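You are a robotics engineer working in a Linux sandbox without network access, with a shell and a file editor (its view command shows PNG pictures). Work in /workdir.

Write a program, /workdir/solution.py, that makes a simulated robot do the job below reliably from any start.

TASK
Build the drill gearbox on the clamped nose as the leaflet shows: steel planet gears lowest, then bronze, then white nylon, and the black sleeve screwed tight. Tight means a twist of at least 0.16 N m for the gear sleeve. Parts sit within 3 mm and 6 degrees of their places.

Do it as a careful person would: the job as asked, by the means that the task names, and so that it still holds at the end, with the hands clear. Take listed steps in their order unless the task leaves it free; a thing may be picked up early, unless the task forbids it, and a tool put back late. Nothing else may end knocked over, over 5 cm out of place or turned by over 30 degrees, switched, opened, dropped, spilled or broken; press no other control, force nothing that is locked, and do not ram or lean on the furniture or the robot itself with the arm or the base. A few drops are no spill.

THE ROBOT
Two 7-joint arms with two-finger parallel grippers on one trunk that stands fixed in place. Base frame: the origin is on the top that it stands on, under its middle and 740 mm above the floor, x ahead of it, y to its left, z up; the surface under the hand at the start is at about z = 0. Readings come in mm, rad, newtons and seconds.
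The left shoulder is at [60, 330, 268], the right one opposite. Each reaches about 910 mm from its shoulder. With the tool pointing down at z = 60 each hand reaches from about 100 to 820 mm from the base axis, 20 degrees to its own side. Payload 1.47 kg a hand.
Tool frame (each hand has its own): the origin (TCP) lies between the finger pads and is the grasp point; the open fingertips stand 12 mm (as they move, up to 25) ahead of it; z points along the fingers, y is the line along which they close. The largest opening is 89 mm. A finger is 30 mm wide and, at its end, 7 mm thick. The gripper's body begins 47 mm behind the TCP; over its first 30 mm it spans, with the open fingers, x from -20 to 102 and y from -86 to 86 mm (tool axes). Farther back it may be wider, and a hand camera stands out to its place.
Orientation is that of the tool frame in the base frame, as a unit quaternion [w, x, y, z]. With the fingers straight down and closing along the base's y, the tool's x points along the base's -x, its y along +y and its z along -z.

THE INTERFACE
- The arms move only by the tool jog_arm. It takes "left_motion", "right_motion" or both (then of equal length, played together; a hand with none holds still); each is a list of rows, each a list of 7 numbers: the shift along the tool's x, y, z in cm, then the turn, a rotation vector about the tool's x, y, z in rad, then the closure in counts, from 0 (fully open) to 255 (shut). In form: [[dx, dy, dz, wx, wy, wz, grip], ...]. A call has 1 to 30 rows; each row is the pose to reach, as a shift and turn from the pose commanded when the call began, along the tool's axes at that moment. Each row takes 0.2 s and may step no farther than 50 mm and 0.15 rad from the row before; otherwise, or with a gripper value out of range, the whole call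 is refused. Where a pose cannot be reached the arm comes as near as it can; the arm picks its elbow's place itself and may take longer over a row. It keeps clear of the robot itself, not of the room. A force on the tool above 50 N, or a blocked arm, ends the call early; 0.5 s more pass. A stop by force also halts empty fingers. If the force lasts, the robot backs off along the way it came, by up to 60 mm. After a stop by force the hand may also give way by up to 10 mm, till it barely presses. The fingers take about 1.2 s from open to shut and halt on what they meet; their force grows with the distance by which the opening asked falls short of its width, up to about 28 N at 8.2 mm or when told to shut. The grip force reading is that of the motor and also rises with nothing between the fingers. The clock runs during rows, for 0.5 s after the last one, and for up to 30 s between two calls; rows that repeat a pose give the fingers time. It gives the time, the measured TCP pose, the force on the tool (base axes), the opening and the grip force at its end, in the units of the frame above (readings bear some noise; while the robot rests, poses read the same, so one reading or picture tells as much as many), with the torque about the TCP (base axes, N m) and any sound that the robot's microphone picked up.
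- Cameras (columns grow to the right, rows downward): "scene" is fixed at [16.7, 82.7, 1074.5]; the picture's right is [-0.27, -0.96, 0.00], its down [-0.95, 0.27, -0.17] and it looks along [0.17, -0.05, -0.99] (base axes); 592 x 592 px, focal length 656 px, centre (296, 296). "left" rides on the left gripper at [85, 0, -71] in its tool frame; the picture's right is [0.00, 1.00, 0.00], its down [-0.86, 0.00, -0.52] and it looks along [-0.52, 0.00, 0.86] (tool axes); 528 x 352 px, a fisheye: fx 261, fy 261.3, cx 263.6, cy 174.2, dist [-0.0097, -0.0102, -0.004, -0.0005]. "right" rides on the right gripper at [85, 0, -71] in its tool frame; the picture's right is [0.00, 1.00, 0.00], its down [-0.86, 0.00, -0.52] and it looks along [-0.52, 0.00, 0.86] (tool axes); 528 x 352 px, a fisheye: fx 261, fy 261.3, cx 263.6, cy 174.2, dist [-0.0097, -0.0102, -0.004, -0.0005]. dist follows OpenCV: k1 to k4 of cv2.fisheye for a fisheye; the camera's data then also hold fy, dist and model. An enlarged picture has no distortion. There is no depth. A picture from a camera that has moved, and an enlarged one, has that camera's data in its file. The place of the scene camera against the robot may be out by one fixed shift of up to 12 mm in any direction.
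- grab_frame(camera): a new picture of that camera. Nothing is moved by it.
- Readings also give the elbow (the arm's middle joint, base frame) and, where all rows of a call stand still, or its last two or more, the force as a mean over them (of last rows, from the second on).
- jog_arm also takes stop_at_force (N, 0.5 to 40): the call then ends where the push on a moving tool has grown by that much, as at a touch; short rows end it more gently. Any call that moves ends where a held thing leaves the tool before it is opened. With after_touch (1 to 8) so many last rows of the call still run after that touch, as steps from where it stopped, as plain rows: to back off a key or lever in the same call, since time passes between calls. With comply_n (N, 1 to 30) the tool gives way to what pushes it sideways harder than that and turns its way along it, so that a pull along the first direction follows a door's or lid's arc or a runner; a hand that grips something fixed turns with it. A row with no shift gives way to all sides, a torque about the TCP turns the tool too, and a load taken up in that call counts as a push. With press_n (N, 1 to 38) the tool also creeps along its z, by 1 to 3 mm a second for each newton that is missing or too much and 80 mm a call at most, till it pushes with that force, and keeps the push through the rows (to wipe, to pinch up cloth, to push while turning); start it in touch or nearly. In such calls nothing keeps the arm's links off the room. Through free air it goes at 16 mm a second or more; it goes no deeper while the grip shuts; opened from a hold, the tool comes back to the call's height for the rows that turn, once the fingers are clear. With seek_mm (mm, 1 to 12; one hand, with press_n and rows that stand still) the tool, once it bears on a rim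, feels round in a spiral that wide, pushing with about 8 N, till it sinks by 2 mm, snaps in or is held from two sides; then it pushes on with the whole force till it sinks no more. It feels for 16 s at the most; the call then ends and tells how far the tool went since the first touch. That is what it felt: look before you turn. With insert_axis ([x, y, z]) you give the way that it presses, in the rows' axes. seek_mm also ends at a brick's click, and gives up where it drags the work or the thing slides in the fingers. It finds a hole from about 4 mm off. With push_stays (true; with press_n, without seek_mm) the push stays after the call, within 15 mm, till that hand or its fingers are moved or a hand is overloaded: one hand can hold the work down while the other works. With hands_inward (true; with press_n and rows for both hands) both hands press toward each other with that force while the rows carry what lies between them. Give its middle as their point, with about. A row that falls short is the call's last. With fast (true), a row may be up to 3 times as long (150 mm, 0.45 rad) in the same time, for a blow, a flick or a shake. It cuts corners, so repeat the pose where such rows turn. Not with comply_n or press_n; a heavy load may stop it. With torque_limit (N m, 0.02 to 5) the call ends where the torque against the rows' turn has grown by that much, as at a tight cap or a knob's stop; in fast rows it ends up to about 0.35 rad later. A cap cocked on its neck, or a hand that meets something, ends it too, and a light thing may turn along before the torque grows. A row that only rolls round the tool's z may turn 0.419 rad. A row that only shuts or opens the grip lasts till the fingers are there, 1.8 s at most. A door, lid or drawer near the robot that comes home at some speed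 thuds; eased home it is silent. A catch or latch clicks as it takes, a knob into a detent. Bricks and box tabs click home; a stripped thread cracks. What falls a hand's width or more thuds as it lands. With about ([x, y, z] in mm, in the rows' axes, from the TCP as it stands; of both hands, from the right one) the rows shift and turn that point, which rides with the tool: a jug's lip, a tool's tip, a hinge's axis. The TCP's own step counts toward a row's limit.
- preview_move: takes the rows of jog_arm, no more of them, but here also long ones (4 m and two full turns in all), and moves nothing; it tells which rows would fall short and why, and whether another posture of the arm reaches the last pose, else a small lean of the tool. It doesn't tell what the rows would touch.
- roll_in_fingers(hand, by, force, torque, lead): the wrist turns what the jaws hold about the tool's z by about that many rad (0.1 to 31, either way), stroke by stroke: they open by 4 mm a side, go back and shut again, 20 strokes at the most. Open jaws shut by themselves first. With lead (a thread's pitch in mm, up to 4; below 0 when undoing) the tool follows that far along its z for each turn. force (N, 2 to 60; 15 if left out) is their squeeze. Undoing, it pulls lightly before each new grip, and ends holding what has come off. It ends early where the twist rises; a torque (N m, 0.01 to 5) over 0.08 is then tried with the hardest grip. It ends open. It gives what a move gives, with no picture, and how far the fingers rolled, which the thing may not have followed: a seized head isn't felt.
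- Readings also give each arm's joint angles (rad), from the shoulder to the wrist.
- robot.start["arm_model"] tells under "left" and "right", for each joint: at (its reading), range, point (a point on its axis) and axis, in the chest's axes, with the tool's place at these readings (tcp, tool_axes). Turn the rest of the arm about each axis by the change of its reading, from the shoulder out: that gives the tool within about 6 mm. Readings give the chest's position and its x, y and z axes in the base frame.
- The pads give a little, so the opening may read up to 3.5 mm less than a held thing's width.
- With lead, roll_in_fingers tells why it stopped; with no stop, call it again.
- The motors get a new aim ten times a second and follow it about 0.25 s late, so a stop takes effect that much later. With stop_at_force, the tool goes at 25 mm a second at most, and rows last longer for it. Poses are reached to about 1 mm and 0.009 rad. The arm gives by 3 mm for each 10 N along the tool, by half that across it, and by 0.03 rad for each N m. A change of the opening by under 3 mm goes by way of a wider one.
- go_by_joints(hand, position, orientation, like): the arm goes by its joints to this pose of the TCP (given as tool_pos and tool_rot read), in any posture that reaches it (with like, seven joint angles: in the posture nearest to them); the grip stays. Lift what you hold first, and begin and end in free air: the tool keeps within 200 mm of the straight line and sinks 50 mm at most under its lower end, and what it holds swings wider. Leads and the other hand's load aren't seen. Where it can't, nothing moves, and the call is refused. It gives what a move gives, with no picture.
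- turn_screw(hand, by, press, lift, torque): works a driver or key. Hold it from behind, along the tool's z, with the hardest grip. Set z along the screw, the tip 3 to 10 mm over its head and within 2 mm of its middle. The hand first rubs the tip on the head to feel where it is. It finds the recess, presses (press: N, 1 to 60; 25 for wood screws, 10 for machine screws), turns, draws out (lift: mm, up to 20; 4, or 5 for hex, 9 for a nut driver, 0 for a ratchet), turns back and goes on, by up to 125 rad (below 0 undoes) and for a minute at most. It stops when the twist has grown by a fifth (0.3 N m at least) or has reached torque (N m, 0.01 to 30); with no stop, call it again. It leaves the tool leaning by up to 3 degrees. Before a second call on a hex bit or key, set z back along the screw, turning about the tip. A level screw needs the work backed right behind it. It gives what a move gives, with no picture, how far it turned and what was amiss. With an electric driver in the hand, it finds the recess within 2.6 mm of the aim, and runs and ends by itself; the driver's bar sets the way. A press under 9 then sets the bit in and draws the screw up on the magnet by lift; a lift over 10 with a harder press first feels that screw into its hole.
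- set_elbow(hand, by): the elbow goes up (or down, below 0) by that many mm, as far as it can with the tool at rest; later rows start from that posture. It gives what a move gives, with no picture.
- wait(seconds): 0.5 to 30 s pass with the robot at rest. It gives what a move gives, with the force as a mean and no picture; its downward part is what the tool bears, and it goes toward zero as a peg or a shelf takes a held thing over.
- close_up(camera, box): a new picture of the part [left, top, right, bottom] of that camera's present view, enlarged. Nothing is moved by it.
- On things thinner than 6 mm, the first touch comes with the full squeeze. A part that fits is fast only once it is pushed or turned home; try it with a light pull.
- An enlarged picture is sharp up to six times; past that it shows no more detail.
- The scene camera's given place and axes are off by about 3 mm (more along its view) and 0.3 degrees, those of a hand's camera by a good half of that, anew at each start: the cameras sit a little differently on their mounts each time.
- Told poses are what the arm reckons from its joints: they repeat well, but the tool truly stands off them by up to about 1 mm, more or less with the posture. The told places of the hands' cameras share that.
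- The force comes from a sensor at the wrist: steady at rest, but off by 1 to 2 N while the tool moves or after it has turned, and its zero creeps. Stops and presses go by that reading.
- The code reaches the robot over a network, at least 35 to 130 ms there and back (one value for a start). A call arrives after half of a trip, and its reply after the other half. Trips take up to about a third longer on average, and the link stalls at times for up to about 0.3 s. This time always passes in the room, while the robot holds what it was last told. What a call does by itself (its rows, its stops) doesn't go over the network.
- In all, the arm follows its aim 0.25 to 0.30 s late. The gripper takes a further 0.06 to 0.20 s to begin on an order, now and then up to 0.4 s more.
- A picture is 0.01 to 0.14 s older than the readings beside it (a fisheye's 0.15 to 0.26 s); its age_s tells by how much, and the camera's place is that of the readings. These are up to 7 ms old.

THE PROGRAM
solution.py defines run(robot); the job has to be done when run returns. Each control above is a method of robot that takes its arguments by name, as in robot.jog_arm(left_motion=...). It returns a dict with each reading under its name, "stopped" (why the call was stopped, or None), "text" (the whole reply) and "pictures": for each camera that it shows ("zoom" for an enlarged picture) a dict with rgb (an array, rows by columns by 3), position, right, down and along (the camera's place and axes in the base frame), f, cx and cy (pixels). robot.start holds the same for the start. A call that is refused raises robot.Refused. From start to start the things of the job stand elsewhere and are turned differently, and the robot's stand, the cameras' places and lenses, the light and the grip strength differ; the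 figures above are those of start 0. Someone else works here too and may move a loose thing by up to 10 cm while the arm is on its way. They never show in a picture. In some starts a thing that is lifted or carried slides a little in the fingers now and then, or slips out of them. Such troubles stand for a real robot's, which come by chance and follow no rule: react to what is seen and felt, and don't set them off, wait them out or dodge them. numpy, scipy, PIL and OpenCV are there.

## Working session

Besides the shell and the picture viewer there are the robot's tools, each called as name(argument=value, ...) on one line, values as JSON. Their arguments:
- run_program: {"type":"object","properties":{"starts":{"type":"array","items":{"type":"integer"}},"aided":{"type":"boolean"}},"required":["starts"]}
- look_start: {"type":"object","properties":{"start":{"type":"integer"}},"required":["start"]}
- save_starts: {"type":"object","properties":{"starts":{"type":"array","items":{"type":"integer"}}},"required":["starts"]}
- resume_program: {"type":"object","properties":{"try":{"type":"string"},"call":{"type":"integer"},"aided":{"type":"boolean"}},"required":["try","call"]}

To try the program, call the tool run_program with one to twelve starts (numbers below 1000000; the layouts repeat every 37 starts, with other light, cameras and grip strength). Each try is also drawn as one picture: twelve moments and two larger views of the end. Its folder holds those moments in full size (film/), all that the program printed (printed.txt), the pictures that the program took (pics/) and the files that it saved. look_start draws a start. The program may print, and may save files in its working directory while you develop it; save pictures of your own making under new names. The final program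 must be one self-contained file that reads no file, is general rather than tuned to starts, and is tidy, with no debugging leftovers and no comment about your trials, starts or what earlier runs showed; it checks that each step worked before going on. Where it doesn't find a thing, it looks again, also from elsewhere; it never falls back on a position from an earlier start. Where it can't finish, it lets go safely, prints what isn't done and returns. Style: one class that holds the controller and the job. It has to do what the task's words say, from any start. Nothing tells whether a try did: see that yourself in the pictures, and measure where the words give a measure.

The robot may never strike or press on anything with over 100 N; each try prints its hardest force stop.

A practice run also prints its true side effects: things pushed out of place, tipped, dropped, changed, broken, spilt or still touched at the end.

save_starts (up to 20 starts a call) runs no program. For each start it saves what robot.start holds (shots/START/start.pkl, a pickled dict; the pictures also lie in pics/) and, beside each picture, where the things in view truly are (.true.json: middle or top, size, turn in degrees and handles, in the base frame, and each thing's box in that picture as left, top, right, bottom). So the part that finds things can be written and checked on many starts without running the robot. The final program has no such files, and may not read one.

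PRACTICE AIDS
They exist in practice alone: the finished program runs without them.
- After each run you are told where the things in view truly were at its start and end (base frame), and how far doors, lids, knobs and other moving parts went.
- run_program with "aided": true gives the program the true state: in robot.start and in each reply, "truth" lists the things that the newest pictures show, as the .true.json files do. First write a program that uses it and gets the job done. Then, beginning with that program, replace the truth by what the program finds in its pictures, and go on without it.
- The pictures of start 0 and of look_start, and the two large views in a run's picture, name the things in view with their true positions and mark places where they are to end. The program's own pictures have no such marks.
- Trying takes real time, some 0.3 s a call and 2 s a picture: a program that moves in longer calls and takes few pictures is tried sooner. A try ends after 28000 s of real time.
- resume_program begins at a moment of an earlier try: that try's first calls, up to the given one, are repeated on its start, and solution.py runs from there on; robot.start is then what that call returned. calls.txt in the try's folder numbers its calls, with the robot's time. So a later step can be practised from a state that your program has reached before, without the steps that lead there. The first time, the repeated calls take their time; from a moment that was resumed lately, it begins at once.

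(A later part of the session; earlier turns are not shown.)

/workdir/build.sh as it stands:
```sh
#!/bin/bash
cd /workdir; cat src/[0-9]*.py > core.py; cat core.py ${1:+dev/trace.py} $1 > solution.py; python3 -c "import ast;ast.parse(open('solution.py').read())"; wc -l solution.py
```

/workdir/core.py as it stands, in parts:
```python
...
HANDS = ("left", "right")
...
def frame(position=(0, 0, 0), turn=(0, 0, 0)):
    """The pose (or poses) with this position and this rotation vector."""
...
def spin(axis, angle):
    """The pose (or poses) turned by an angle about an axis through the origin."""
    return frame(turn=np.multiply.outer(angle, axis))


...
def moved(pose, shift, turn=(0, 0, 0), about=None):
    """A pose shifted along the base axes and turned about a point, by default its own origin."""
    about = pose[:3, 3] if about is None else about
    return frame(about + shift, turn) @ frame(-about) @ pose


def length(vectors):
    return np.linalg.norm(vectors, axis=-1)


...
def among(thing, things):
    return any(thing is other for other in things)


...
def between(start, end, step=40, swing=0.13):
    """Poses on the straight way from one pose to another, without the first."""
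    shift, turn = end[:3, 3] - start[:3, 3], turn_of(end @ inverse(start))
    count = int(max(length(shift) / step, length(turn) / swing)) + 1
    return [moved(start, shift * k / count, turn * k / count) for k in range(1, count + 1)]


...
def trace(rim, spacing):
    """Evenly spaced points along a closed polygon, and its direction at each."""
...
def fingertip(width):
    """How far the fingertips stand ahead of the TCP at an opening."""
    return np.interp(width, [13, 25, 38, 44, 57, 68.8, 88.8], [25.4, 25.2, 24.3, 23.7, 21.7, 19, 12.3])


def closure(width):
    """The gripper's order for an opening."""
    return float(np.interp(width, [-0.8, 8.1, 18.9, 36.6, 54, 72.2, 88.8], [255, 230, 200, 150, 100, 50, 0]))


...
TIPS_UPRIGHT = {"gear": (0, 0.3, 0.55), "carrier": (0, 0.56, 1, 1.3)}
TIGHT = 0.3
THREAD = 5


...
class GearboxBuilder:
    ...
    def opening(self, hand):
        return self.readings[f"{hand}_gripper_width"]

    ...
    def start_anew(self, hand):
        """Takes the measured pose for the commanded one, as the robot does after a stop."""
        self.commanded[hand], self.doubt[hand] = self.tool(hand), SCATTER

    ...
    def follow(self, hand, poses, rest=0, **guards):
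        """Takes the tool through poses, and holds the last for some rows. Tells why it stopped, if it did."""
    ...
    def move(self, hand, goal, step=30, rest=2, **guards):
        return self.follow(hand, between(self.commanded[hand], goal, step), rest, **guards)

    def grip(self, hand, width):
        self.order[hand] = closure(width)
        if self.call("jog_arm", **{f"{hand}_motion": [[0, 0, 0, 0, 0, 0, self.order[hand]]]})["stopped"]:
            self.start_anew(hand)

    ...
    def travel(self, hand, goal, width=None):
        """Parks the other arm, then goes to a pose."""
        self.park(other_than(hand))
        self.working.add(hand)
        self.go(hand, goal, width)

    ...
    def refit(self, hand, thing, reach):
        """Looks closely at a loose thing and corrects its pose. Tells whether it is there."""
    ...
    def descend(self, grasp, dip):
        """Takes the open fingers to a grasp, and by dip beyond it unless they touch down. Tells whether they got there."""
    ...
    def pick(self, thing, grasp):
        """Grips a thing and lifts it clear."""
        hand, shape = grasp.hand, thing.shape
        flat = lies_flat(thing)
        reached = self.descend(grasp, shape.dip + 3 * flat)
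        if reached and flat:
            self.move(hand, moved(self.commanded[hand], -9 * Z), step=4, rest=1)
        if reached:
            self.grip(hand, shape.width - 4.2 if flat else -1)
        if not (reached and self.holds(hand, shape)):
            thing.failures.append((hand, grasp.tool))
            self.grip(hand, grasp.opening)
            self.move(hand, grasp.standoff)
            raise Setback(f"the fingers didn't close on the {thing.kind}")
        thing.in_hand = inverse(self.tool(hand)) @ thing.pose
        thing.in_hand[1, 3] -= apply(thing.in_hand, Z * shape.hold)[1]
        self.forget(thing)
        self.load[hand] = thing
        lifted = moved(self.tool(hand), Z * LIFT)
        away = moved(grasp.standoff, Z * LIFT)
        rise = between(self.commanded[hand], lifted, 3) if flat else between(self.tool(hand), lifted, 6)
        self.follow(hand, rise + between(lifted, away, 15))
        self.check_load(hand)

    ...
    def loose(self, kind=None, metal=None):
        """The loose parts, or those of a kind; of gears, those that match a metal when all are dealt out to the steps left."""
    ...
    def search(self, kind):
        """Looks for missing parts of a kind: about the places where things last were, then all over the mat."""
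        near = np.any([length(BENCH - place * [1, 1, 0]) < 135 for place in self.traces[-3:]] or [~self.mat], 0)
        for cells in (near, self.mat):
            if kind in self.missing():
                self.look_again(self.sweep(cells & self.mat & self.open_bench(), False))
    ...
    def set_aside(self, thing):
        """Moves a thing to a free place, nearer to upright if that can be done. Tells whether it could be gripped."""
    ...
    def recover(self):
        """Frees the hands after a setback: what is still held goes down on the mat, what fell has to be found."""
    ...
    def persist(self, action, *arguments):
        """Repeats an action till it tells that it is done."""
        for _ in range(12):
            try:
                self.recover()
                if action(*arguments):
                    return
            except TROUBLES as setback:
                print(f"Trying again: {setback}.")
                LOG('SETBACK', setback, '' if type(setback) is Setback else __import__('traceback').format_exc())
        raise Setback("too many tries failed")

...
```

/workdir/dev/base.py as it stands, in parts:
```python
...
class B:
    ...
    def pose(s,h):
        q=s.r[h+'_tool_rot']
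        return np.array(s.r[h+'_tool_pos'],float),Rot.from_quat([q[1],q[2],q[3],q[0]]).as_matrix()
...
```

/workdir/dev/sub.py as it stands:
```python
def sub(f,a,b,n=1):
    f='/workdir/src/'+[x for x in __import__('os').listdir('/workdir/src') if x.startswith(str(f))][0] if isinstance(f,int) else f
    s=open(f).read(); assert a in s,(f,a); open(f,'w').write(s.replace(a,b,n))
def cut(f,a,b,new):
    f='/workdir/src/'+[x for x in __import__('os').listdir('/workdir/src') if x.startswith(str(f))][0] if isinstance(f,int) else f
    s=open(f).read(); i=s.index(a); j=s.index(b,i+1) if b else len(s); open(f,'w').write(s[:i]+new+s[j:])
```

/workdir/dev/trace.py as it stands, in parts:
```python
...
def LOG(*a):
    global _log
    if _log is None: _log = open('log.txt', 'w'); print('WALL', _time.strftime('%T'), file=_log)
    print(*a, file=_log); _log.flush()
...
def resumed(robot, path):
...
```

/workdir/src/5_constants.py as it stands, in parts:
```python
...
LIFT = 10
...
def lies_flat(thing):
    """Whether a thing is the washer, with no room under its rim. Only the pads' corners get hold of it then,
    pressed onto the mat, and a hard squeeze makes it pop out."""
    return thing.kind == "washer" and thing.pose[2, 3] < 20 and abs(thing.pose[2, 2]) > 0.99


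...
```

```bash
cd /workdir && grep -B4 "TRY" runs/063_start87/log.txt | grep -v "^--" | cut -c1-175 | sed -n 1,60p
```

```text
  #5 jog_ r n5 1.0s [99.6 106.9 25.6|tilt 17.3 yaw 19] F [0.9, -0.8, 1.3] Tz 0.0 w 52.7 0.1 q3 0.55 q6 0.72 ['stopped in row 5 : TOUCH']
  #6 jog_ r n3 0.6s [99.2 107.7 24.9|tilt 17.1 yaw 19] F [-0.9, -4.4, 16.2] Tz -0.05 w 54.9 4.7 q3 0.55 q6 0.72 
  #7 jog_ r n1 1.2s [99.7 109.0 26.8|tilt 16.8 yaw 19] F [-0.7, -7.2, 22.8] Tz -0.04 w 41.9 7.8 q3 0.55 q6 0.72 
  #8 jog_ r n8 1.0s [98.7 106.1 30.3|tilt 17.3 yaw 19] F [0.2, 0.1, 0.2] Tz 0.0 w 38.4 0.0 q3 0.56 q6 0.73 ['stopped in row 6 : the held thing left the tool']
TRY (0.3, 15, 7.5, 5, 0) (41.9, 7.8, [-0.7, -7.2, 22.8]) 38.4 no
  #14 jog_ r n2 0.5s [103.0 110.5 39.4|tilt 17.1 yaw 19] F [0.4, 0.2, 0.0] Tz 0.0 w 53.6 0.1 q3 0.56 q6 0.76 
  #15 jog_ r n5 0.7s [98.6 109.6 26.6|tilt 17.0 yaw 19] F [0.1, -0.5, 3.6] Tz 0.03 w 44.0 1.0 q3 0.55 q6 0.72 ['stopped in row 5 : TOUCH']
  #16 jog_ r n14 2.6s [97.9 112.7 26.8|tilt 16.9 yaw 19] F [-2.9, -3.1, 19.9] Tz -0.01 w 41.9 8.2 q3 0.55 q6 0.72 
  #17 jog_ r n8 1.2s [98.3 107.7 29.0|tilt 17.3 yaw 19] F [0.6, 0.1, -0.2] Tz -0.01 w 39.1 0.1 q3 0.55 q6 0.73 ['stopped in row 6 : the held thing left the tool']
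TRY (0.3, 15, 0, 4.6, 20) (41.9, 8.2, [-2.9, -3.1, 19.9]) 39.1 no
  #24 jog_ r n5 0.9s [104.2 113.3 22.2|tilt 0.3 yaw 19] F [-0.2, 0.2, 1.3] Tz -0.02 w 53.3 0.1 q3 0.46 q6 0.52 ['stopped in row 5 : TOUCH']
  #25 jog_ r n3 0.8s [104.1 114.2 21.4|tilt 0.3 yaw 19] F [-1.6, -4.9, 17.1] Tz -0.05 w 55.2 5.3 q3 0.45 q6 0.53 
  #26 jog_ r n1 1.2s [104.0 115.9 23.6|tilt 0.2 yaw 19] F [-0.3, -3.6, 19.7] Tz 0.13 w 42.5 10.6 q3 0.46 q6 0.53 
  #27 jog_ r n9 1.4s [103.8 113.0 25.9|tilt 0.2 yaw 19] F [0.1, 0.0, 0.3] Tz 0.0 w 38.1 0.1 q3 0.46 q6 0.53 ['stopped in row 7 : the held thing left the tool']
TRY (0, 0, 7.5, 5, 0) (42.5, 10.6, [-0.3, -3.6, 19.7]) 38.1 no
  #34 jog_ r n5 0.9s [93.6 112.7 25.5|tilt 17.1 yaw 19] F [0.4, -0.6, 0.6] Tz -0.01 w 53.3 0.1 q3 0.55 q6 0.72 ['stopped in row 5 : TOUCH']
  #35 jog_ r n3 0.6s [93.2 113.7 24.9|tilt 17.1 yaw 19] F [-1.4, -5.6, 16.6] Tz -0.04 w 55.2 5.3 q3 0.55 q6 0.72 
  #36 jog_ r n1 1.3s [93.9 115.3 27.0|tilt 17.0 yaw 20] F [-0.5, -4.6, 20.5] Tz -0.03 w 41.5 8.5 q3 0.55 q6 0.72 
  #37 jog_ r n9 1.2s [93.5 112.1 28.8|tilt 17.5 yaw 19] F [0.2, 0.0, -0.5] Tz -0.01 w 38.1 0.1 q3 0.56 q6 0.73 ['stopped in row 6 : the held thing left the tool']
TRY (0.3, 17, 7.5, 5, 0) (41.5, 8.5, [-0.5, -4.6, 20.5]) 38.1 no
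  #44 jog_ r n5 0.8s [96.4 115.5 25.4|tilt 17.2 yaw 19] F [0.5, -0.2, 0.7] Tz -0.02 w 53.3 0.1 q3 0.55 q6 0.72 ['stopped in row 5 : TOUCH']
  #45 jog_ r n3 0.7s [96.1 116.6 25.0|tilt 17.0 yaw 19] F [-1.8, -5.0, 17.7] Tz -0.08 w 55.2 4.8 q3 0.54 q6 0.73 
  #46 jog_ r n1 1.4s [97.1 118.4 26.8|tilt 17.0 yaw 19] F [-1.7, -3.8, 21.1] Tz -0.03 w 41.5 9.4 q3 0.54 q6 0.73 
  #47 jog_ r n8 2.1s [96.6 115.8 35.8|tilt 17.4 yaw 19] F [0.3, -0.3, -0.2] Tz -0.02 w 41.5 7.4 q3 0.56 q6 0.75 
TRY (0.3, 13, 7.5, 5, 0) (41.5, 9.4, [-1.7, -3.8, 21.1]) 41.5 OK
  #55 jog_ r n5 1.0s [93.1 115.8 25.4|tilt 16.9 yaw 19] F [0.4, 0.2, 0.4] Tz -0.01 w 52.7 0.0 q3 0.55 q6 0.72 ['stopped in row 5 : TOUCH']
  #56 jog_ r n4 0.8s [92.3 116.8 24.7|tilt 16.6 yaw 19] F [-2.5, -6.0, 22.1] Tz -0.07 w 55.2 6.9 q3 0.54 q6 0.72 
  #57 jog_ r n1 1.3s [92.7 118.9 26.7|tilt 16.6 yaw 19] F [-2.1, -4.5, 25.9] Tz 0.14 w 41.5 8.7 q3 0.54 q6 0.72 
  #58 jog_ r n8 2.0s [92.5 116.0 33.0|tilt 16.7 yaw 19] F [-0.3, 0.1, -0.4] Tz 0.01 w 41.5 6.5 q3 0.55 q6 0.73 
TRY (0.3, 15, 10, 5, 0) (41.5, 8.7, [-2.1, -4.5, 25.9]) 41.5 OK
  #66 jog_ r n5 0.9s [91.3 117.3 25.3|tilt 17.4 yaw 19] F [0.0, -0.3, 0.8] Tz 0.0 w 53.3 0.2 q3 0.55 q6 0.72 ['stopped in row 5 : TOUCH']
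  #67 jog_ r n3 0.9s [90.8 118.4 25.0|tilt 17.2 yaw 19] F [-1.7, -6.0, 17.1] Tz -0.02 w 54.9 5.3 q3 0.54 q6 0.72 
  #68 jog_ r n1 1.6s [92.1 119.4 26.9|tilt 16.9 yaw 19] F [-1.4, -5.4, 21.0] Tz -0.02 w 41.9 4.9 q3 0.54 q6 0.72 
  #69 jog_ r n9 1.6s [91.0 117.0 35.8|tilt 17.4 yaw 19] F [-0.5, 0.4, -0.3] Tz 0.02 w 41.5 4.4 q3 0.56 q6 0.74 
TRY (0.3, 15, 7.5, 4, 0) (41.9, 4.9, [-1.4, -5.4, 21.0]) 41.5 OK
  #77 jog_ r n5 1.3s [96.7 120.6 22.2|tilt 0.2 yaw 19] F [0.2, -0.2, 0.6] Tz 0.0 w 53.3 0.1 q3 0.44 q6 0.53 ['stopped in row 5 : TOUCH']
  #78 jog_ r n4 1.6s [96.3 121.7 21.3|tilt 0.4 yaw 19] F [-0.9, -6.9, 21.2] Tz -0.07 w 55.2 7.6 q3 0.44 q6 0.55 
  #79 jog_ r n1 1.5s [96.0 123.9 23.5|tilt 0.1 yaw 19] F [-1.6, -5.6, 25.7] Tz 0.18 w 41.5 8.2 q3 0.45 q6 0.54 
  #80 jog_ r n9 1.5s [96.2 120.8 25.3|tilt 0.1 yaw 19] F [0.1, -0.2, 0.8] Tz 0.0 w 38.8 0.1 q3 0.45 q6 0.54 ['stopped in row 7 : the held thing left the tool']
TRY (0, 0, 10, 5, 0) (41.5, 8.2, [-1.6, -5.6, 25.7]) 38.8 no
  #87 jog_ r n5 1.0s [88.8 117.3 25.5|tilt 17.5 yaw 36] F [0.0, -0.5, 1.2] Tz 0.02 w 52.7 0.1 q3 0.56 q6 0.83 ['stopped in row 5 : TOUCH']
  #88 jog_ r n3 0.8s [87.8 118.2 24.7|tilt 17.4 yaw 36] F [-1.3, -6.8, 17.6] Tz -0.06 w 54.9 5.6 q3 0.56 q6 0.83 
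  #89 jog_ r n1 1.1s [87.8 120.6 26.7|tilt 17.1 yaw 37] F [-2.9, -3.0, 20.0] Tz -0.08 w 41.9 8.1 q3 0.56 q6 0.83 
  #90 jog_ r n9 1.2s [88.3 116.9 30.0|tilt 17.5 yaw 36] F [-0.4, 0.1, 0.3] Tz 0.01 w 40.9 1.5 q3 0.56 q6 0.84 ['stopped in row 7 : the held thing left the tool']
TRY (0.3, 15, 7.5, 5, 0) (41.9, 8.1, [-2.9, -3.0, 20.0]) 40.9 no
  #97 jog_ r n2 0.6s [89.4 122.1 40.0|tilt 17.2 yaw 36] F [0.1, 0.2, -0.2] Tz 0.01 w 53.6 0.1 q3 0.57 q6 0.87 
  #98 jog_ r n5 1.0s [86.3 119.8 25.3|tilt 17.0 yaw 36] F [-0.1, -0.6, 1.8] Tz -0.01 w 53.3 0.0 q3 0.56 q6 0.82 ['stopped in row 5 : TOUCH']
  #99 jog_ r n14 2.7s [85.7 123.0 26.7|tilt 16.8 yaw 36] F [-1.1, -3.2, 17.9] Tz 0.14 w 41.9 6.0 q3 0.56 q6 0.83 
  #100 jog_ r n9 1.1s [86.4 118.9 29.0|tilt 17.4 yaw 36] F [-0.5, 0.2, 0.5] Tz 0.02 w 40.0 0.1 q3 0.56 q6 0.83 ['stopped in row 6 : the held thing left the tool']
TRY (0.3, 15, 0, 4.6, 20) (41.9, 6.0, [-1.1, -3.2, 17.9]) 40.0 no
  #107 jog_ r n5 1.0s [90.1 124.4 21.8|tilt 0.1 yaw 36] F [0.1, -0.6, 1.5] Tz 0.0 w 53.6 0.1 q3 0.47 q6 0.55 ['stopped in row 5 : TOUCH']
  #108 jog_ r n3 0.8s [89.0 127.2 21.4|tilt 0.1 yaw 36] F [-1.4, -2.5, 14.9] Tz 0.01 w 55.2 5.6 q3 0.47 q6 0.55 
  #109 jog_ r n1 1.5s [89.9 127.7 23.9|tilt 0.2 yaw 37] F [-0.6, -4.4, 18.9] Tz -0.01 w 41.9 8.7 q3 0.47 q6 0.55 
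  #110 jog_ r n8 1.1s [90.0 124.6 25.3|tilt 0.5 yaw 37] F [0.2, -0.2, 1.9] Tz 0.0 w 38.8 0.1 q3 0.48 q6 0.56 ['stopped in row 6 : the held thing left the tool']
TRY (0, 0, 7.5, 5, 0) (41.9, 8.7, [-0.6, -4.4, 18.9]) 38.8 no
  #118 jog_ r n5 0.7s [81.1 120.0 25.5|tilt 17.3 yaw 36] F [-0.2, -0.6, 1.5] Tz 0.0 w 52.7 0.5 q3 0.56 q6 0.82 ['stopped in row 5 : TOUCH']
  #119 jog_ r n3 0.6s [80.6 120.6 24.8|tilt 17.1 yaw 36] F [-1.4, -7.0, 17.6] Tz -0.08 w 54.9 5.1 q3 0.55 q6 0.82 
  #120 jog_ r n1 1.2s [80.3 123.7 26.7|tilt 16.5 yaw 36] F [-2.7, -2.9, 19.7] Tz -0.13 w 41.5 6.1 q3 0.55 q6 0.81 
  #121 jog_ r n9 1.7s [81.1 119.7 36.3|tilt 17.0 yaw 36] F [-0.3, 0.0, 0.0] Tz 0.01 w 41.5 5.3 q3 0.56 q6 0.84 
TRY (0.3, 17, 7.5, 5, 0) (41.5, 6.1, [-2.7, -2.9, 19.7]) 41.5 OK
```

```bash
cd /workdir && cat > dev/p1.py <<'EOF'
def run(robot):
    b = resumed(robot,'053_start87/s00'); b.working={'right'}; h='right'
    w=b.loose('washer')[0]; w.pose=frame([106.9,109.1,0.1])
    V=[(0.3,13,8,5.5,0.6),(0.3,13,8,7,0.6),(0.3,13,8,5,-1.2),(0.5,15,8,5.5,0.6),(0.3,13,8,7,-1.2),(0.5,15,5,5,-1.2)]
    for k in range(24):
        lean,side,deep,sq,yaw=V[k%6]
        def tool(): return frame(w.pose[:3,3]*[1,1,0]+Z*0.6)@spin(Z,yaw+0.1*(k//6-1.5))@spin(Y,lean)@spin(X,np.pi)@frame(-(side*X+Z*(fingertip(44)+2)))
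        t=tool(); b.order[h]=closure(53); b.move(h,t@frame(-Z*35),rest=3) if k else b.travel(h,t@frame(-Z*35),53)
        b.start_anew(h)
        if not b.refit(h,w,12): LOG('LOST'); break
        t=tool(); g=SimpleNamespace(hand=h,tool=t,standoff=t@frame(-Z*35),opening=53)
        b.move(h,g.standoff); b.descend(g,8.4)
        b.move(h,moved(b.commanded[h],-deep*Z),step=4,rest=1); b.grip(h,44-sq)
        r=b.readings; a=(b.opening(h),r['right_finger_force'],r['right_wrist_force'])
        b.move(h,moved(b.commanded[h],Z*18),step=3,rest=2); b.start_anew(h)
        ok=b.readings['right_finger_force']>2 and 43>b.opening(h)>40.5
        LOG('TRY',V[k%6],a,b.opening(h),'OK' if ok else 'no')
        if ok:
            back=(np.array([110,90,0])-w.pose[:3,3])*[1,1,0]; b.move(h,moved(b.commanded[h],back)); w.pose=moved(w.pose,back); t=tool()
            b.move(h,moved(b.commanded[h],-Z*20),step=3,rest=1,stop_at_force=3)
        b.grip(h,53); b.move(h,t@frame(-Z*35),rest=3); b.start_anew(h)
EOF
./build.sh dev/p1.py
```

```text
2133 solution.py
```

resume_program(try="057_start87", call=185)

```text
start 87: the program crashed; ended at 530 s after 127 calls; force stops 1, the hardest at 50 N; side effects: none; picture: runs/067_start87/film.png
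truly, at the start (base frame, mm): output spindle middle [210.0, 96.0, 27.0], turned 33.0 degrees; steel planet gear middle [23.0, -141.0, 5.0], turned 39.0 degrees; steel planet gear middle [161.0, -45.0, 5.0], turned -10.0 degrees; steel planet gear middle [284.0, 22.0, 5.0], turned -108.0 degrees; planet carrier middle [106.0, -127.0, 11.0], turned 77.0 degrees; bronze planet gear middle [82.0, -79.0, 5.0], turned 33.0 degrees; bronze planet gear middle [452.0, 140.0, 5.0], turned -105.0 degrees; bronze planet gear middle [44.0, -103.0, 5.0], turned 90.0 degrees; planet carrier middle [409.0, -99.0, 11.0], turned 158.0 degrees; nylon planet gear middle [280.0, 178.0, 5.0], turned 162.0 degrees; nylon planet gear middle [154.0, -10.0, 5.0], turned 139.0 degrees; nylon planet gear middle [323.0, -128.0, 5.0], turned -121.0 degrees; ring gear middle [340.0, 36.0, 22.0], turned -17.0 degrees; thrust washer middle [325.0, -213.0, 27.0], turned 85.0 degrees; drill motor middle [314.0, -377.0, 35.0], turned 19.0 degrees; gear sleeve middle [380.0, 192.0, 29.0], turned 75.0 degrees
truly, at the end (base frame, mm): output spindle middle [210.0, 96.0, 27.0], turned 33.0 degrees; steel planet gear middle [23.0, -141.0, 5.0], turned 39.0 degrees; steel planet gear middle [161.0, -45.0, 5.0], turned -10.0 degrees; steel planet gear middle [284.0, 22.0, 5.0], turned -108.0 degrees; planet carrier middle [106.0, -127.0, 11.0], turned 77.0 degrees; bronze planet gear middle [82.0, -79.0, 5.0], turned 33.0 degrees; bronze planet gear middle [452.0, 140.0, 5.0], turned -105.0 degrees; bronze planet gear middle [44.0, -103.0, 5.0], turned 90.0 degrees; planet carrier middle [409.0, -99.0, 11.0], turned 158.0 degrees; nylon planet gear middle [280.0, 178.0, 5.0], turned 162.0 degrees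; nylon planet gear middle [154.0, -10.0, 5.0], turned 139.0 degrees; nylon planet gear middle [323.0, -128.0, 5.0], turned -121.0 degrees; ring gear middle [340.0, 36.0, 22.0], turned -17.0 degrees; thrust washer middle [98.0, 90.0, 1.0], turned 142.0 degrees; drill motor middle [314.0, -377.0, 35.0], turned 19.0 degrees; gear sleeve middle [380.0, 192.0, 29.0], turned 75.0 degrees
Traceback (most recent call last):
  File "solution.py", line 2124, in run
    b.move(h,g.standoff); b.descend(g,8.4)
                          ~~~~~~~~~^^^^^^^
  File "solution.py", line 1328, in descend
    self.go(hand, grasp.standoff)
    ~~~~~~~^^^^^^^^^^^^^^^^^^^^^^
  File "solution.py", line 971, in go
    raise Setback("there is no free way for the hand")
RuntimeError: there is no free way for the hand
```

```bash
cd /workdir; grep "TRY\|LOST" runs/067_start87/log.txt | sort -s -k2,6 | cut -c1-150
```

```text
TRY (0.3, 13, 8, 5, -1.2) (41.9, 8.7, [0.0, -5.9, 20.3]) 38.4 no
TRY (0.3, 13, 8, 5, -1.2) (39.7, 0.5, [0.1, -0.2, 3.0]) 39.1 no
TRY (0.3, 13, 8, 5.5, 0.6) (41.9, 7.7, [-2.4, -1.0, 19.1]) 38.4 no
TRY (0.3, 13, 8, 5.5, 0.6) (41.5, 9.3, [-1.5, -5.2, 23.8]) 41.5 OK
TRY (0.3, 13, 8, 7, -1.2) (41.9, 13.3, [-3.9, -6.7, 21.6]) 36.3 no
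TRY (0.3, 13, 8, 7, -1.2) (41.9, 13.0, [-2.8, -8.0, 25.0]) 36.3 no
TRY (0.3, 13, 8, 7, 0.6) (41.5, 11.9, [-1.9, -1.7, 19.4]) 36.0 no
TRY (0.3, 13, 8, 7, 0.6) (41.5, 13.0, [-4.3, -0.7, 20.8]) 36.0 no
TRY (0.5, 15, 5, 5, -1.2) (41.5, 5.6, [-2.0, -6.7, 20.3]) 53.6 no
TRY (0.5, 15, 5, 5, -1.2) (41.5, 6.5, [0.7, -7.2, 26.5]) 38.4 no
TRY (0.5, 15, 8, 5.5, 0.6) (41.5, 9.5, [-1.1, -1.0, 20.8]) 39.1 no
TRY (0.5, 15, 8, 5.5, 0.6) (41.9, 8.6, [-1.6, -3.9, 23.1]) 38.1 no
```

```bash
cd /workdir && cat > dev/ed.py <<'EOF'
from sub import *
sub(7, "shape.width - 4.2 if flat", "shape.width - 5 if flat")
sub(7, "-9 * Z), step=4", "-8 * Z), step=4")
sub(7, '''        lifted = moved(self.tool(hand), Z * LIFT)
        away = moved(grasp.standoff, Z * LIFT)
        rise = between(self.commanded[hand], lifted, 3) if flat else between(self.tool(hand), lifted, 6)
        self.follow(hand, rise + between(lifted, away, 15))
''', '''        start = self.commanded[hand] if flat else self.tool(hand)
        lifted, away = moved(start, Z * (LIFT + 8 * flat)), moved(grasp.standoff, Z * LIFT)
        self.follow(hand, between(start, lifted, 3 if flat else 6) + [lifted] * flat + between(lifted, away, 15))
''')
EOF
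./py ed.py; grep -n "def lies_flat" -A4 src/5_constants.py; cat > dev/p1.py <<'EOF'
def run(robot):
    b = resumed(robot,'053_start87/s00'); b.working={'right'}; h='right'
    w=b.loose('washer')[0]; w.pose=frame([106.9,109.1,0.1])
    for k in range(10):
        try:
            if not among(w,b.things): b.things.append(w); b.load={h:None for h in HANDS}
            w.pose=frame(w.pose[:3,3]*[1,1,0]); w.failures=[(h,t) for h,t in w.failures][-2:]
            LOG('RESULT',b.set_aside(w))
        except Setback as e:
            LOG('RESULT',e)
            if 'slipped' in str(e) and length((b.tool(h)-w.pose)[:2,3])>50: b.recover(); b.search('washer'); w=b.loose('washer')[0]
EOF
sed -i 's/return thing.kind == "washer" and thing.pose\[2, 3\] < 20 and abs(thing.pose\[2, 2\]) > 0.99/return bool(thing.kind == "washer" and thing.pose[2, 3] < 20 and abs(thing.pose[2, 2]) > 0.99)/' src/5_constants.py; ./build.sh dev/p1.py
```

```text
27:def lies_flat(thing):
28-    """Whether a thing is the washer, with no room under its rim. Only the pads' corners get hold of it then,
29-    pressed onto the mat, and a hard squeeze makes it pop out."""
30-    return thing.kind == "washer" and thing.pose[2, 3] < 20 and abs(thing.pose[2, 2]) > 0.99
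31-
2122 solution.py
```

resume_program(try="057_start87", call=185)

```text
start 87: the program ran to its end; ended at 537 s after 133 calls; force stops 0; side effects: gb washer is still touched; picture: runs/068_start87/film.png
truly, at the start (base frame, mm): output spindle middle [210.0, 96.0, 27.0], turned 33.0 degrees; steel planet gear middle [23.0, -141.0, 5.0], turned 39.0 degrees; steel planet gear middle [161.0, -45.0, 5.0], turned -10.0 degrees; steel planet gear middle [284.0, 22.0, 5.0], turned -108.0 degrees; planet carrier middle [106.0, -127.0, 11.0], turned 77.0 degrees; bronze planet gear middle [82.0, -79.0, 5.0], turned 33.0 degrees; bronze planet gear middle [452.0, 140.0, 5.0], turned -105.0 degrees; bronze planet gear middle [44.0, -103.0, 5.0], turned 90.0 degrees; planet carrier middle [409.0, -99.0, 11.0], turned 158.0 degrees; nylon planet gear middle [280.0, 178.0, 5.0], turned 162.0 degrees; nylon planet gear middle [154.0, -10.0, 5.0], turned 139.0 degrees; nylon planet gear middle [323.0, -128.0, 5.0], turned -121.0 degrees; ring gear middle [340.0, 36.0, 22.0], turned -17.0 degrees; thrust washer middle [325.0, -213.0, 27.0], turned 85.0 degrees; drill motor middle [314.0, -377.0, 35.0], turned 19.0 degrees; gear sleeve middle [380.0, 192.0, 29.0], turned 75.0 degrees
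truly, at the end (base frame, mm): output spindle middle [210.0, 96.0, 27.0], turned 33.0 degrees; steel planet gear middle [23.0, -141.0, 5.0], turned 39.0 degrees; steel planet gear middle [161.0, -45.0, 5.0], turned -10.0 degrees; steel planet gear middle [284.0, 22.0, 5.0], turned -108.0 degrees; planet carrier middle [106.0, -127.0, 11.0], turned 77.0 degrees; bronze planet gear middle [82.0, -79.0, 5.0], turned 33.0 degrees; bronze planet gear middle [452.0, 140.0, 5.0], turned -105.0 degrees; bronze planet gear middle [44.0, -103.0, 5.0], turned 90.0 degrees; planet carrier middle [409.0, -99.0, 11.0], turned 158.0 degrees; nylon planet gear middle [280.0, 178.0, 5.0], turned 162.0 degrees; nylon planet gear middle [154.0, -10.0, 5.0], turned 139.0 degrees; nylon planet gear middle [323.0, -128.0, 5.0], turned -121.0 degrees; ring gear middle [340.0, 36.0, 22.0], turned -17.0 degrees; thrust washer middle [53.0, 149.0, 1.0], turned 145.0 degrees; drill motor middle [314.0, -377.0, 35.0], turned 19.0 degrees; gear sleeve middle [380.0, 192.0, 29.0], turned 75.0 degrees
```

```bash
cd /workdir; grep "RESULT\| n1 .* w 4[0-3]" runs/068_start87/log.txt | cut -c1-150
```

```text
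  #12 jog_ r n1 1.3s [101.5 109.5 26.7|tilt 16.7 yaw 30] F [-1.8, -4.3, 21.1] Tz -0.03 w 41.9 9.6 q3 0.55 q6 0.78 
RESULT the washer slipped out
  #25 jog_ r n1 1.0s [99.6 113.1 26.7|tilt 16.8 yaw -0] F [-1.1, -5.0, 22.2] Tz -0.06 w 41.9 9.1 q3 0.52 q6 0.59 
RESULT the washer slipped out
  #36 jog_ r n1 1.1s [99.1 114.1 26.7|tilt 16.6 yaw -0] F [-0.7, -7.0, 23.3] Tz -0.07 w 41.9 9.0 q3 0.51 q6 0.59 
RESULT the washer slipped out
  #49 jog_ r n1 1.5s [100.8 120.1 26.9|tilt 17.0 yaw -45] F [-1.0, -5.5, 21.2] Tz -0.03 w 41.9 8.5 q3 0.47 q6 0.28 
RESULT the washer slipped out
  #60 jog_ r n1 1.8s [101.7 121.1 27.0|tilt 17.1 yaw -45] F [-0.7, -6.4, 22.4] Tz -0.01 w 41.5 5.8 q3 0.45 q6 0.28 
RESULT the washer slipped out
  #76 jog_ r n1 1.7s [107.0 119.7 27.0|tilt 17.4 yaw 45] F [-1.5, -4.1, 20.6] Tz 0.0 w 41.5 5.9 q3 0.29 q6 0.32 
RESULT the washer slipped out
  #92 jog_ r n1 2.2s [105.1 122.1 27.1|tilt 17.9 yaw 45] F [-2.5, -5.5, 23.3] Tz 0.08 w 41.5 8.1 q3 0.28 q6 0.32 
RESULT the washer slipped out
  #103 jog_ r n1 2.2s [98.3 121.7 27.1|tilt 16.9 yaw -45] F [-2.4, -8.7, 24.4] Tz 0.12 w 41.5 8.4 q3 0.43 q6 0.28 
RESULT the washer slipped out
  #114 jog_ r n1 1.6s [99.9 122.2 26.8|tilt 16.8 yaw -45] F [-1.6, -5.5, 20.0] Tz -0.04 w 41.9 6.5 q3 0.41 q6 0.28 
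RESULT True
  #131 jog_ r n1 1.8s [55.7 150.1 27.0|tilt 17.6 yaw 0] F [0.6, -5.7, 19.0] Tz 0.05 w 41.2 4.3 q3 0.24 q6 0.73 
RESULT the washer slipped out
```

```bash
cd /workdir && cat > dev/ed.py <<'EOF'
from sub import *
sub(9, "for _ in range(12):", "for _ in range(TRIES):")
sub(5, "TIGHT = 0.3\n", "TIGHT = 0.3\nTRIES = 20\n")
EOF
./py ed.py; cat > build.sh <<'EOF'
#!/bin/bash
cd /workdir; cat src/[0-9]*.py > core.py
if [ -n "$1" ]; then cat core.py dev/trace.py $1 > solution.py; else grep -v '^ *LOG(' core.py > solution.py; fi
python3 -c "import ast;ast.parse(open('solution.py').read())"; wc -l solution.py
EOF
./build.sh; grep -n "LOG\|P6\|view\.n\b" solution.py; python3 dev/names.py solution.py; ./build.sh dev/full.py; cat dev/full.py | head; cat dev/rep.sh
```

```text
2025 solution.py
unused []
no such attr set() unused methods set()
2112 solution.py
#!/bin/bash
# rep.sh RUN : one-line-per-event digest
for d in /workdir/runs/$1*; do echo "== $d"; grep -v '^  #' $d/log.txt | grep -E "${2:-WALL|MISSING|SETBACK|NOT SEATED|TIGHT|STEP|Error}" | cut -c1-${3:-150}; tail -5 $d/printed.txt | cut -c1-250; done
```

run_program(starts=[88,101,103,104,105,106])

```text
start 88: the program ran to its end; ended at 962 s after 413 calls; force stops 0; side effects: none; picture: runs/069_start88/film.png
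truly, at the start (base frame, mm): output spindle middle [154.0, -93.0, 27.0], turned 167.0 degrees; steel planet gear middle [235.0, -316.0, 5.0], turned -5.0 degrees; steel planet gear middle [351.0, 59.0, 5.0], turned -48.0 degrees; steel planet gear middle [346.0, -149.0, 5.0], turned -139.0 degrees; planet carrier middle [362.0, -447.0, 23.0], turned 87.0 degrees; bronze planet gear middle [78.0, -255.0, 5.0], turned -179.0 degrees; bronze planet gear middle [387.0, -94.0, 5.0], turned 41.0 degrees; bronze planet gear middle [271.0, -269.0, 5.0], turned 163.0 degrees; planet carrier middle [104.0, -423.0, 11.0], turned -63.0 degrees; nylon planet gear middle [394.0, -251.0, 5.0], turned -159.0 degrees; nylon planet gear middle [201.0, -314.0, 5.0], turned -58.0 degrees; nylon planet gear middle [280.0, -36.0, 5.0], turned -175.0 degrees; ring gear middle [267.0, -108.0, 22.0], turned -8.0 degrees; thrust washer middle [290.0, -382.0, 27.0], turned 97.0 degrees; drill motor middle [102.0, -199.0, 38.0], turned 3.0 degrees; gear sleeve middle [165.0, 100.0, 29.0], turned 120.0 degrees
truly, at the end (base frame, mm): output spindle middle [220.0, -220.0, 49.0], turned 166.0 degrees; steel planet gear middle [229.0, -211.0, 71.0], turned -133.0 degrees; steel planet gear middle [224.0, -233.0, 71.0], turned -15.0 degrees; steel planet gear middle [207.0, -217.0, 71.0], turned -107.0 degrees; planet carrier middle [220.0, -220.0, 78.0], turned -137.0 degrees; bronze planet gear middle [108.0, -235.0, 5.0], turned -178.0 degrees; bronze planet gear middle [232.0, -224.0, 84.0], turned 116.0 degrees; bronze planet gear middle [216.0, -207.0, 84.0], turned 163.0 degrees; planet carrier middle [104.0, -423.0, 11.0], turned -63.0 degrees; nylon planet gear middle [394.0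, -251.0, 5.0], turned -159.0 degrees; nylon planet gear middle [201.0, -314.0, 5.0], turned -58.0 degrees; nylon planet gear middle [280.0, -36.0, 5.0], turned -175.0 degrees; ring gear middle [267.0, -108.0, 22.0], turned -8.0 degrees; thrust washer middle [290.0, -382.0, 27.0], turned 97.0 degrees; drill motor middle [145.0, -83.0, 38.0], turned 30.0 degrees; gear sleeve middle [165.0, 100.0, 29.0], turned 120.0 degrees
Trying again: the gear can't be reached.
Trying again: the gear can't be reached.
Not done (too many tries failed): bronze gear, carrier, nylon gear, nylon gear, nylon gear, ring, washer, motor, sleeve, tightening the sleeve.

start 101: the program ran to its end; ended at 2681 s after 1425 calls; force stops 0; side effects: none; picture: runs/069_start101/film.png
truly, at the start (base frame, mm): output spindle middle [272.0, -146.0, 39.0], turned 53.0 degrees; steel planet gear middle [374.0, 69.0, 5.0], turned 25.0 degrees; steel planet gear middle [273.0, 253.0, 5.0], turned -173.0 degrees; steel planet gear middle [39.0, 169.0, 5.0], turned -133.0 degrees; planet carrier middle [416.0, -150.0, 11.0], turned -82.0 degrees; bronze planet gear middle [146.0, 292.0, 5.0], turned 67.0 degrees; bronze planet gear middle [332.0, 186.0, 5.0], turned 66.0 degrees; bronze planet gear middle [141.0, 112.0, 5.0], turned 112.0 degrees; planet carrier middle [109.0, -169.0, 11.0], turned -88.0 degrees; nylon planet gear middle [126.0, 72.0, 5.0], turned -71.0 degrees; nylon planet gear middle [153.0, 214.0, 5.0], turned -59.0 degrees; nylon planet gear middle [306.0, 46.0, 5.0], turned 21.0 degrees; ring gear middle [108.0, 15.0, 22.0], turned -154.0 degrees; thrust washer middle [283.0, -68.0, 27.0], turned 110.0 degrees; drill motor middle [114.0, -77.0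, 38.0], turned 26.0 degrees; gear sleeve middle [290.0, 112.0, 29.0], turned 107.0 degrees
truly, at the end (base frame, mm): steel planet gear middle [230.0, 71.0, 71.0], turned 169.0 degrees; steel planet gear middle [207.0, 76.0, 71.0], turned 145.0 degrees; planet carrier middle [220.0, 79.0, 78.0], turned -2.0 degrees; bronze planet gear middle [214.0, 91.0, 84.0], turned 47.0 degrees; planet carrier middle [220.0, 80.0, 91.0], turned -59.0 degrees; nylon planet gear middle [207.0, 79.0, 97.0], turned 2.0 degrees; ring gear middle [220.0, 79.0, 84.0], turned -128.0 degrees; thrust washer middle [221.0, 78.0, 104.0], turned 114.0 degrees; drill motor middle [114.0, -77.0, 38.0], turned 26.0 degrees; gear sleeve middle [293.0, 204.0, 29.0], turned 107.0 degrees; new armature middle [210.0, -615.0, 70.0], turned 90.0 degrees; thumb nut middle [200.0, -496.0, 139.0], turned -90.0 degrees; link plate middle [145.0, 810.0, 7.0], turned -86.0 degrees; end bracket middle [200.0, -460.0, 129.0], turned -90.0 degrees; wooden armature block middle [210.0, -615.0, 14.0], turned -90.0 degrees; thumb nut middle [200.0, -424.0, 139.0], turned -90.0 degrees
Trying again: there is no free way for the hand.
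Trying again: there is no free way for the hand.
Trying again: there is no free way for the hand.
Trying again: there is no free way for the hand.
Trying again: there is no free way for the hand.
Trying again: there is no free way for the hand.
Trying again: there is no free way for the hand.
Trying again: there is no free way for the hand.
Trying again: the carrier can't be reached.
Trying again: there is no free way for the hand.
Trying again: there is no free way for the hand.
Trying again: there is no free way for the hand.
Trying again: the washer can't be reached.
Trying again: the washer isn't where it was.
Trying again: no washer is to be found.
Trying again: no washer is to be found.
Trying again: no washer is to be found.
Trying again: the washer isn't where it was.
Trying again: no washer is to be found.
Trying again: the washer isn't where it was.
Trying again: no washer is to be found.
Trying again: the washer isn't where it was.
Trying again: no washer is to be found.
Trying again: no washer is to be found.
Trying again: the washer isn't where it was.
Not done (too many tries failed): washer, motor, sleeve, tightening the sleeve.

start 103: the program ran to its end; ended at 969 s after 503 calls; force stops 0; side effects: none; picture: runs/069_start103/film.png
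truly, at the start (base frame, mm): output spindle middle [168.0, 182.0, 27.0], turned -52.0 degrees; steel planet gear middle [112.0, -116.0, 5.0], turned 130.0 degrees; steel planet gear middle [306.0, 86.0, 5.0], turned -44.0 degrees; steel planet gear middle [222.0, 151.0, 5.0], turned 176.0 degrees; planet carrier middle [101.0, -240.0, 11.0], turned -139.0 degrees; bronze planet gear middle [325.0, -113.0, 5.0], turned 101.0 degrees; bronze planet gear middle [90.0, 222.0, 5.0], turned -45.0 degrees; bronze planet gear middle [129.0, 50.0, 5.0], turned -142.0 degrees; planet carrier middle [92.0, -168.0, 11.0], turned 9.0 degrees; nylon planet gear middle [398.0, -20.0, 5.0], turned 143.0 degrees; nylon planet gear middle [267.0, 59.0, 5.0], turned 104.0 degrees; nylon planet gear middle [352.0, -60.0, 5.0], turned -173.0 degrees; ring gear middle [321.0, 11.0, 22.0], turned -177.0 degrees; thrust washer middle [274.0, -183.0, 27.0], turned 88.0 degrees; drill motor middle [293.0, -81.0, 38.0], turned -9.0 degrees; gear sleeve middle [306.0, 173.0, 29.0], turned 39.0 degrees
truly, at the end (base frame, mm): output spindle middle [220.0, -20.0, 49.0], turned -74.0 degrees; steel planet gear middle [207.0, -17.0, 71.0], turned 167.0 degrees; steel planet gear middle [229.0, -10.0, 71.0], turned 151.0 degrees; steel planet gear middle [224.0, -32.0, 71.0], turned -153.0 degrees; planet carrier middle [220.0, -20.0, 78.0], turned -150.0 degrees; bronze planet gear middle [232.0, -26.0, 84.0], turned 85.0 degrees; bronze planet gear middle [209.0, -26.0, 84.0], turned 41.0 degrees; bronze planet gear middle [220.0, -6.0, 84.0], turned -162.0 degrees; planet carrier middle [220.0, -19.0, 91.0], turned 29.0 degrees; nylon planet gear middle [220.0, -32.0, 97.0], turned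 169.0 degrees; nylon planet gear middle [208.0, -13.0, 97.0], turned -34.0 degrees; nylon planet gear middle [232.0, -13.0, 97.0], turned 0.0 degrees; ring gear middle [220.0, -19.0, 84.0], turned -165.0 degrees; thrust washer middle [220.0, -18.0, 104.0], turned 105.0 degrees; drill motor middle [220.0, -19.0, 132.0], turned 2.0 degrees; gear sleeve middle [220.0, -20.0, 83.0], turned 41.0 degrees
The gearbox is built and its sleeve is tight.

start 104: the program ran to its end; ended at 4388 s after 2114 calls; force stops 0; side effects: none; picture: runs/069_start104/film.png
truly, at the start (base frame, mm): output spindle middle [199.0, -297.0, 27.0], turned -166.0 degrees; steel planet gear middle [139.0, 78.0, 5.0], turned 161.0 degrees; steel planet gear middle [222.0, 36.0, 5.0], turned -149.0 degrees; steel planet gear middle [124.0, -253.0, 5.0], turned -103.0 degrees; planet carrier middle [221.0, -496.0, 11.0], turned -11.0 degrees; bronze planet gear middle [160.0, -216.0, 5.0], turned 97.0 degrees; bronze planet gear middle [3.0, -108.0, 5.0], turned 6.0 degrees; bronze planet gear middle [308.0, -266.0, 5.0], turned 126.0 degrees; planet carrier middle [92.0, -203.0, 11.0], turned 2.0 degrees; nylon planet gear middle [311.0, 0.0, 5.0], turned 173.0 degrees; nylon planet gear middle [268.0, 65.0, 5.0], turned 119.0 degrees; nylon planet gear middle [110.0, 42.0, 5.0], turned 178.0 degrees; ring gear middle [376.0, -233.0, 22.0], turned -171.0 degrees; thrust washer middle [288.0, -335.0, 27.0], turned 90.0 degrees; drill motor middle [332.0, -133.0, 38.0], turned 47.0 degrees; gear sleeve middle [244.0, -112.0, 29.0], turned 103.0 degrees
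truly, at the end (base frame, mm): output spindle middle [220.0, -220.0, 49.0], turned -165.0 degrees; steel planet gear middle [223.0, -207.0, 71.0], turned 32.0 degrees; steel planet gear middle [207.0, -223.0, 71.0], turned -162.0 degrees; planet carrier middle [300.0, -525.0, 11.0], turned 156.0 degrees; bronze planet gear middle [232.0, -224.0, 84.0], turned 98.0 degrees; bronze planet gear middle [216.0, -207.0, 84.0], turned -153.0 degrees; planet carrier middle [219.0, -220.0, 78.0], turned -15.0 degrees; nylon planet gear middle [311.0, 0.0, 5.0], turned 173.0 degrees; nylon planet gear middle [268.0, 65.0, 5.0], turned 119.0 degrees; nylon planet gear middle [110.0, 42.0, 5.0], turned 178.0 degrees; ring gear middle [376.0, -233.0, 22.0], turned -171.0 degrees; thrust washer middle [275.0, -328.0, 27.0], turned 93.0 degrees; drill motor middle [332.0, -133.0, 38.0], turned 47.0 degrees; gear sleeve middle [244.0, -112.0, 29.0], turned 103.0 degrees; thumb nut middle [200.0, -724.0, 139.0], turned -90.0 degrees; thumb nut middle [200.0, -796.0, 139.0], turned -90.0 degrees
Trying again: the carrier isn't where it was.
Trying again: the gear isn't where it was.
Trying again: no gear is to be found.
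Trying again: the gear can't be reached.
Trying again: no gear is to be found.
Trying again: no gear is to be found.
Trying again: no gear is to be found.
Trying again: no gear is to be found.
Trying again: no gear is to be found.
Trying again: no gear is to be found.
Trying again: no gear is to be found.
Trying again: no gear is to be found.
Trying again: no gear is to be found.
Trying again: no gear is to be found.
Trying again: no gear is to be found.
Trying again: no gear is to be found.
Trying again: no gear is to be found.
Trying again: no gear is to be found.
Trying again: no gear is to be found.
Trying again: no gear is to be found.
Trying again: no gear is to be found.
Not done (too many tries failed): bronze gear, carrier, nylon gear, nylon gear, nylon gear, ring, washer, motor, sleeve, tightening the sleeve.

start 105: the program ran to its end; ended at 1002 s after 541 calls; force stops 0; side effects: none; picture: runs/069_start105/film.png
truly, at the start (base frame, mm): output spindle middle [157.0, -42.0, 27.0], turned -142.0 degrees; steel planet gear middle [68.0, 105.0, 5.0], turned 170.0 degrees; steel planet gear middle [203.0, 71.0, 5.0], turned 103.0 degrees; steel planet gear middle [293.0, -28.0, 5.0], turned -179.0 degrees; planet carrier middle [152.0, 70.0, 11.0], turned -99.0 degrees; bronze planet gear middle [46.0, 169.0, 5.0], turned -32.0 degrees; bronze planet gear middle [289.0, -63.0, 5.0], turned 158.0 degrees; bronze planet gear middle [67.0, -137.0, 5.0], turned 89.0 degrees; planet carrier middle [352.0, 48.0, 11.0], turned 93.0 degrees; nylon planet gear middle [103.0, -5.0, 5.0], turned 31.0 degrees; nylon planet gear middle [361.0, 199.0, 5.0], turned -68.0 degrees; nylon planet gear middle [437.0, -140.0, 5.0], turned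 -140.0 degrees; ring gear middle [283.0, 94.0, 22.0], turned -36.0 degrees; thrust washer middle [276.0, -156.0, 27.0], turned 87.0 degrees; drill motor middle [410.0, -208.0, 38.0], turned 96.0 degrees; gear sleeve middle [405.0, -76.0, 29.0], turned 88.0 degrees
truly, at the end (base frame, mm): output spindle middle [220.0, -20.0, 49.0], turned -138.0 degrees; steel planet gear middle [210.0, -28.0, 71.0], turned 151.0 degrees; steel planet gear middle [233.0, -24.0, 71.0], turned -158.0 degrees; steel planet gear middle [217.0, -6.0, 71.0], turned -84.0 degrees; planet carrier middle [220.0, -19.0, 78.0], turned -75.0 degrees; bronze planet gear middle [229.0, -10.0, 84.0], turned -78.0 degrees; bronze planet gear middle [223.0, -32.0, 84.0], turned -115.0 degrees; bronze planet gear middle [207.0, -16.0, 84.0], turned 127.0 degrees; planet carrier middle [220.0, -19.0, 91.0], turned 84.0 degrees; nylon planet gear middle [208.0, -25.0, 97.0], turned 33.0 degrees; nylon planet gear middle [222.0, -6.0, 97.0], turned -156.0 degrees; nylon planet gear middle [231.0, -27.0, 97.0], turned 67.0 degrees; ring gear middle [220.0, -20.0, 84.0], turned -46.0 degrees; thrust washer middle [221.0, -20.0, 104.0], turned 92.0 degrees; drill motor middle [220.0, -19.0, 132.0], turned 85.0 degrees; gear sleeve middle [220.0, -20.0, 83.0], turned 78.0 degrees
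Trying again: the carrier slipped out.
The gearbox is built and its sleeve is tight.

start 106: the program ran to its end; ended at 895 s after 470 calls; force stops 0; side effects: none; picture: runs/069_start106/film.png
truly, at the start (base frame, mm): output spindle middle [246.0, 264.0, 27.0], turned 31.0 degrees; steel planet gear middle [142.0, 34.0, 5.0], turned -121.0 degrees; steel planet gear middle [366.0, 60.0, 5.0], turned 61.0 degrees; steel planet gear middle [224.0, 318.0, 5.0], turned 101.0 degrees; planet carrier middle [116.0, 130.0, 11.0], turned 12.0 degrees; bronze planet gear middle [258.0, -11.0, 5.0], turned 102.0 degrees; bronze planet gear middle [148.0, 220.0, 5.0], turned -150.0 degrees; bronze planet gear middle [403.0, 44.0, 5.0], turned 39.0 degrees; planet carrier middle [45.0, -174.0, 11.0], turned 93.0 degrees; nylon planet gear middle [207.0, 182.0, 5.0], turned 54.0 degrees; nylon planet gear middle [84.0, 188.0, 5.0], turned -149.0 degrees; nylon planet gear middle [169.0, 284.0, 5.0], turned 84.0 degrees; ring gear middle [392.0, 124.0, 22.0], turned -106.0 degrees; thrust washer middle [167.0, -83.0, 27.0], turned 95.0 degrees; drill motor middle [310.0, -139.0, 38.0], turned -158.0 degrees; gear sleeve middle [303.0, 168.0, 29.0], turned 7.0 degrees
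truly, at the end (base frame, mm): output spindle middle [220.0, 80.0, 49.0], turned 11.0 degrees; steel planet gear middle [212.0, 90.0, 71.0], turned 140.0 degrees; steel planet gear middle [233.0, 83.0, 71.0], turned -28.0 degrees; steel planet gear middle [216.0, 68.0, 71.0], turned 141.0 degrees; planet carrier middle [221.0, 80.0, 78.0], turned -30.0 degrees; bronze planet gear middle [221.0, 93.0, 84.0], turned 77.0 degrees; bronze planet gear middle [232.0, 74.0, 84.0], turned -177.0 degrees; bronze planet gear middle [209.0, 74.0, 84.0], turned -50.0 degrees; nylon planet gear middle [208.0, 84.0, 97.0], turned -15.0 degrees; nylon planet gear middle [230.0, 88.0, 97.0], turned 95.0 degrees; nylon planet gear middle [223.0, 67.0, 97.0], turned -130.0 degrees; ring gear middle [220.0, 81.0, 84.0], turned -138.0 degrees; drill motor middle [220.0, 79.0, 132.0], turned -156.0 degrees; gear sleeve middle [220.0, 80.0, 83.0], turned -4.0 degrees; thumb nut middle [200.0, -496.0, 139.0], turned -90.0 degrees; new armature middle [210.0, -615.0, 70.0], turned 90.0 degrees
The gearbox is built and its sleeve is tight.
```

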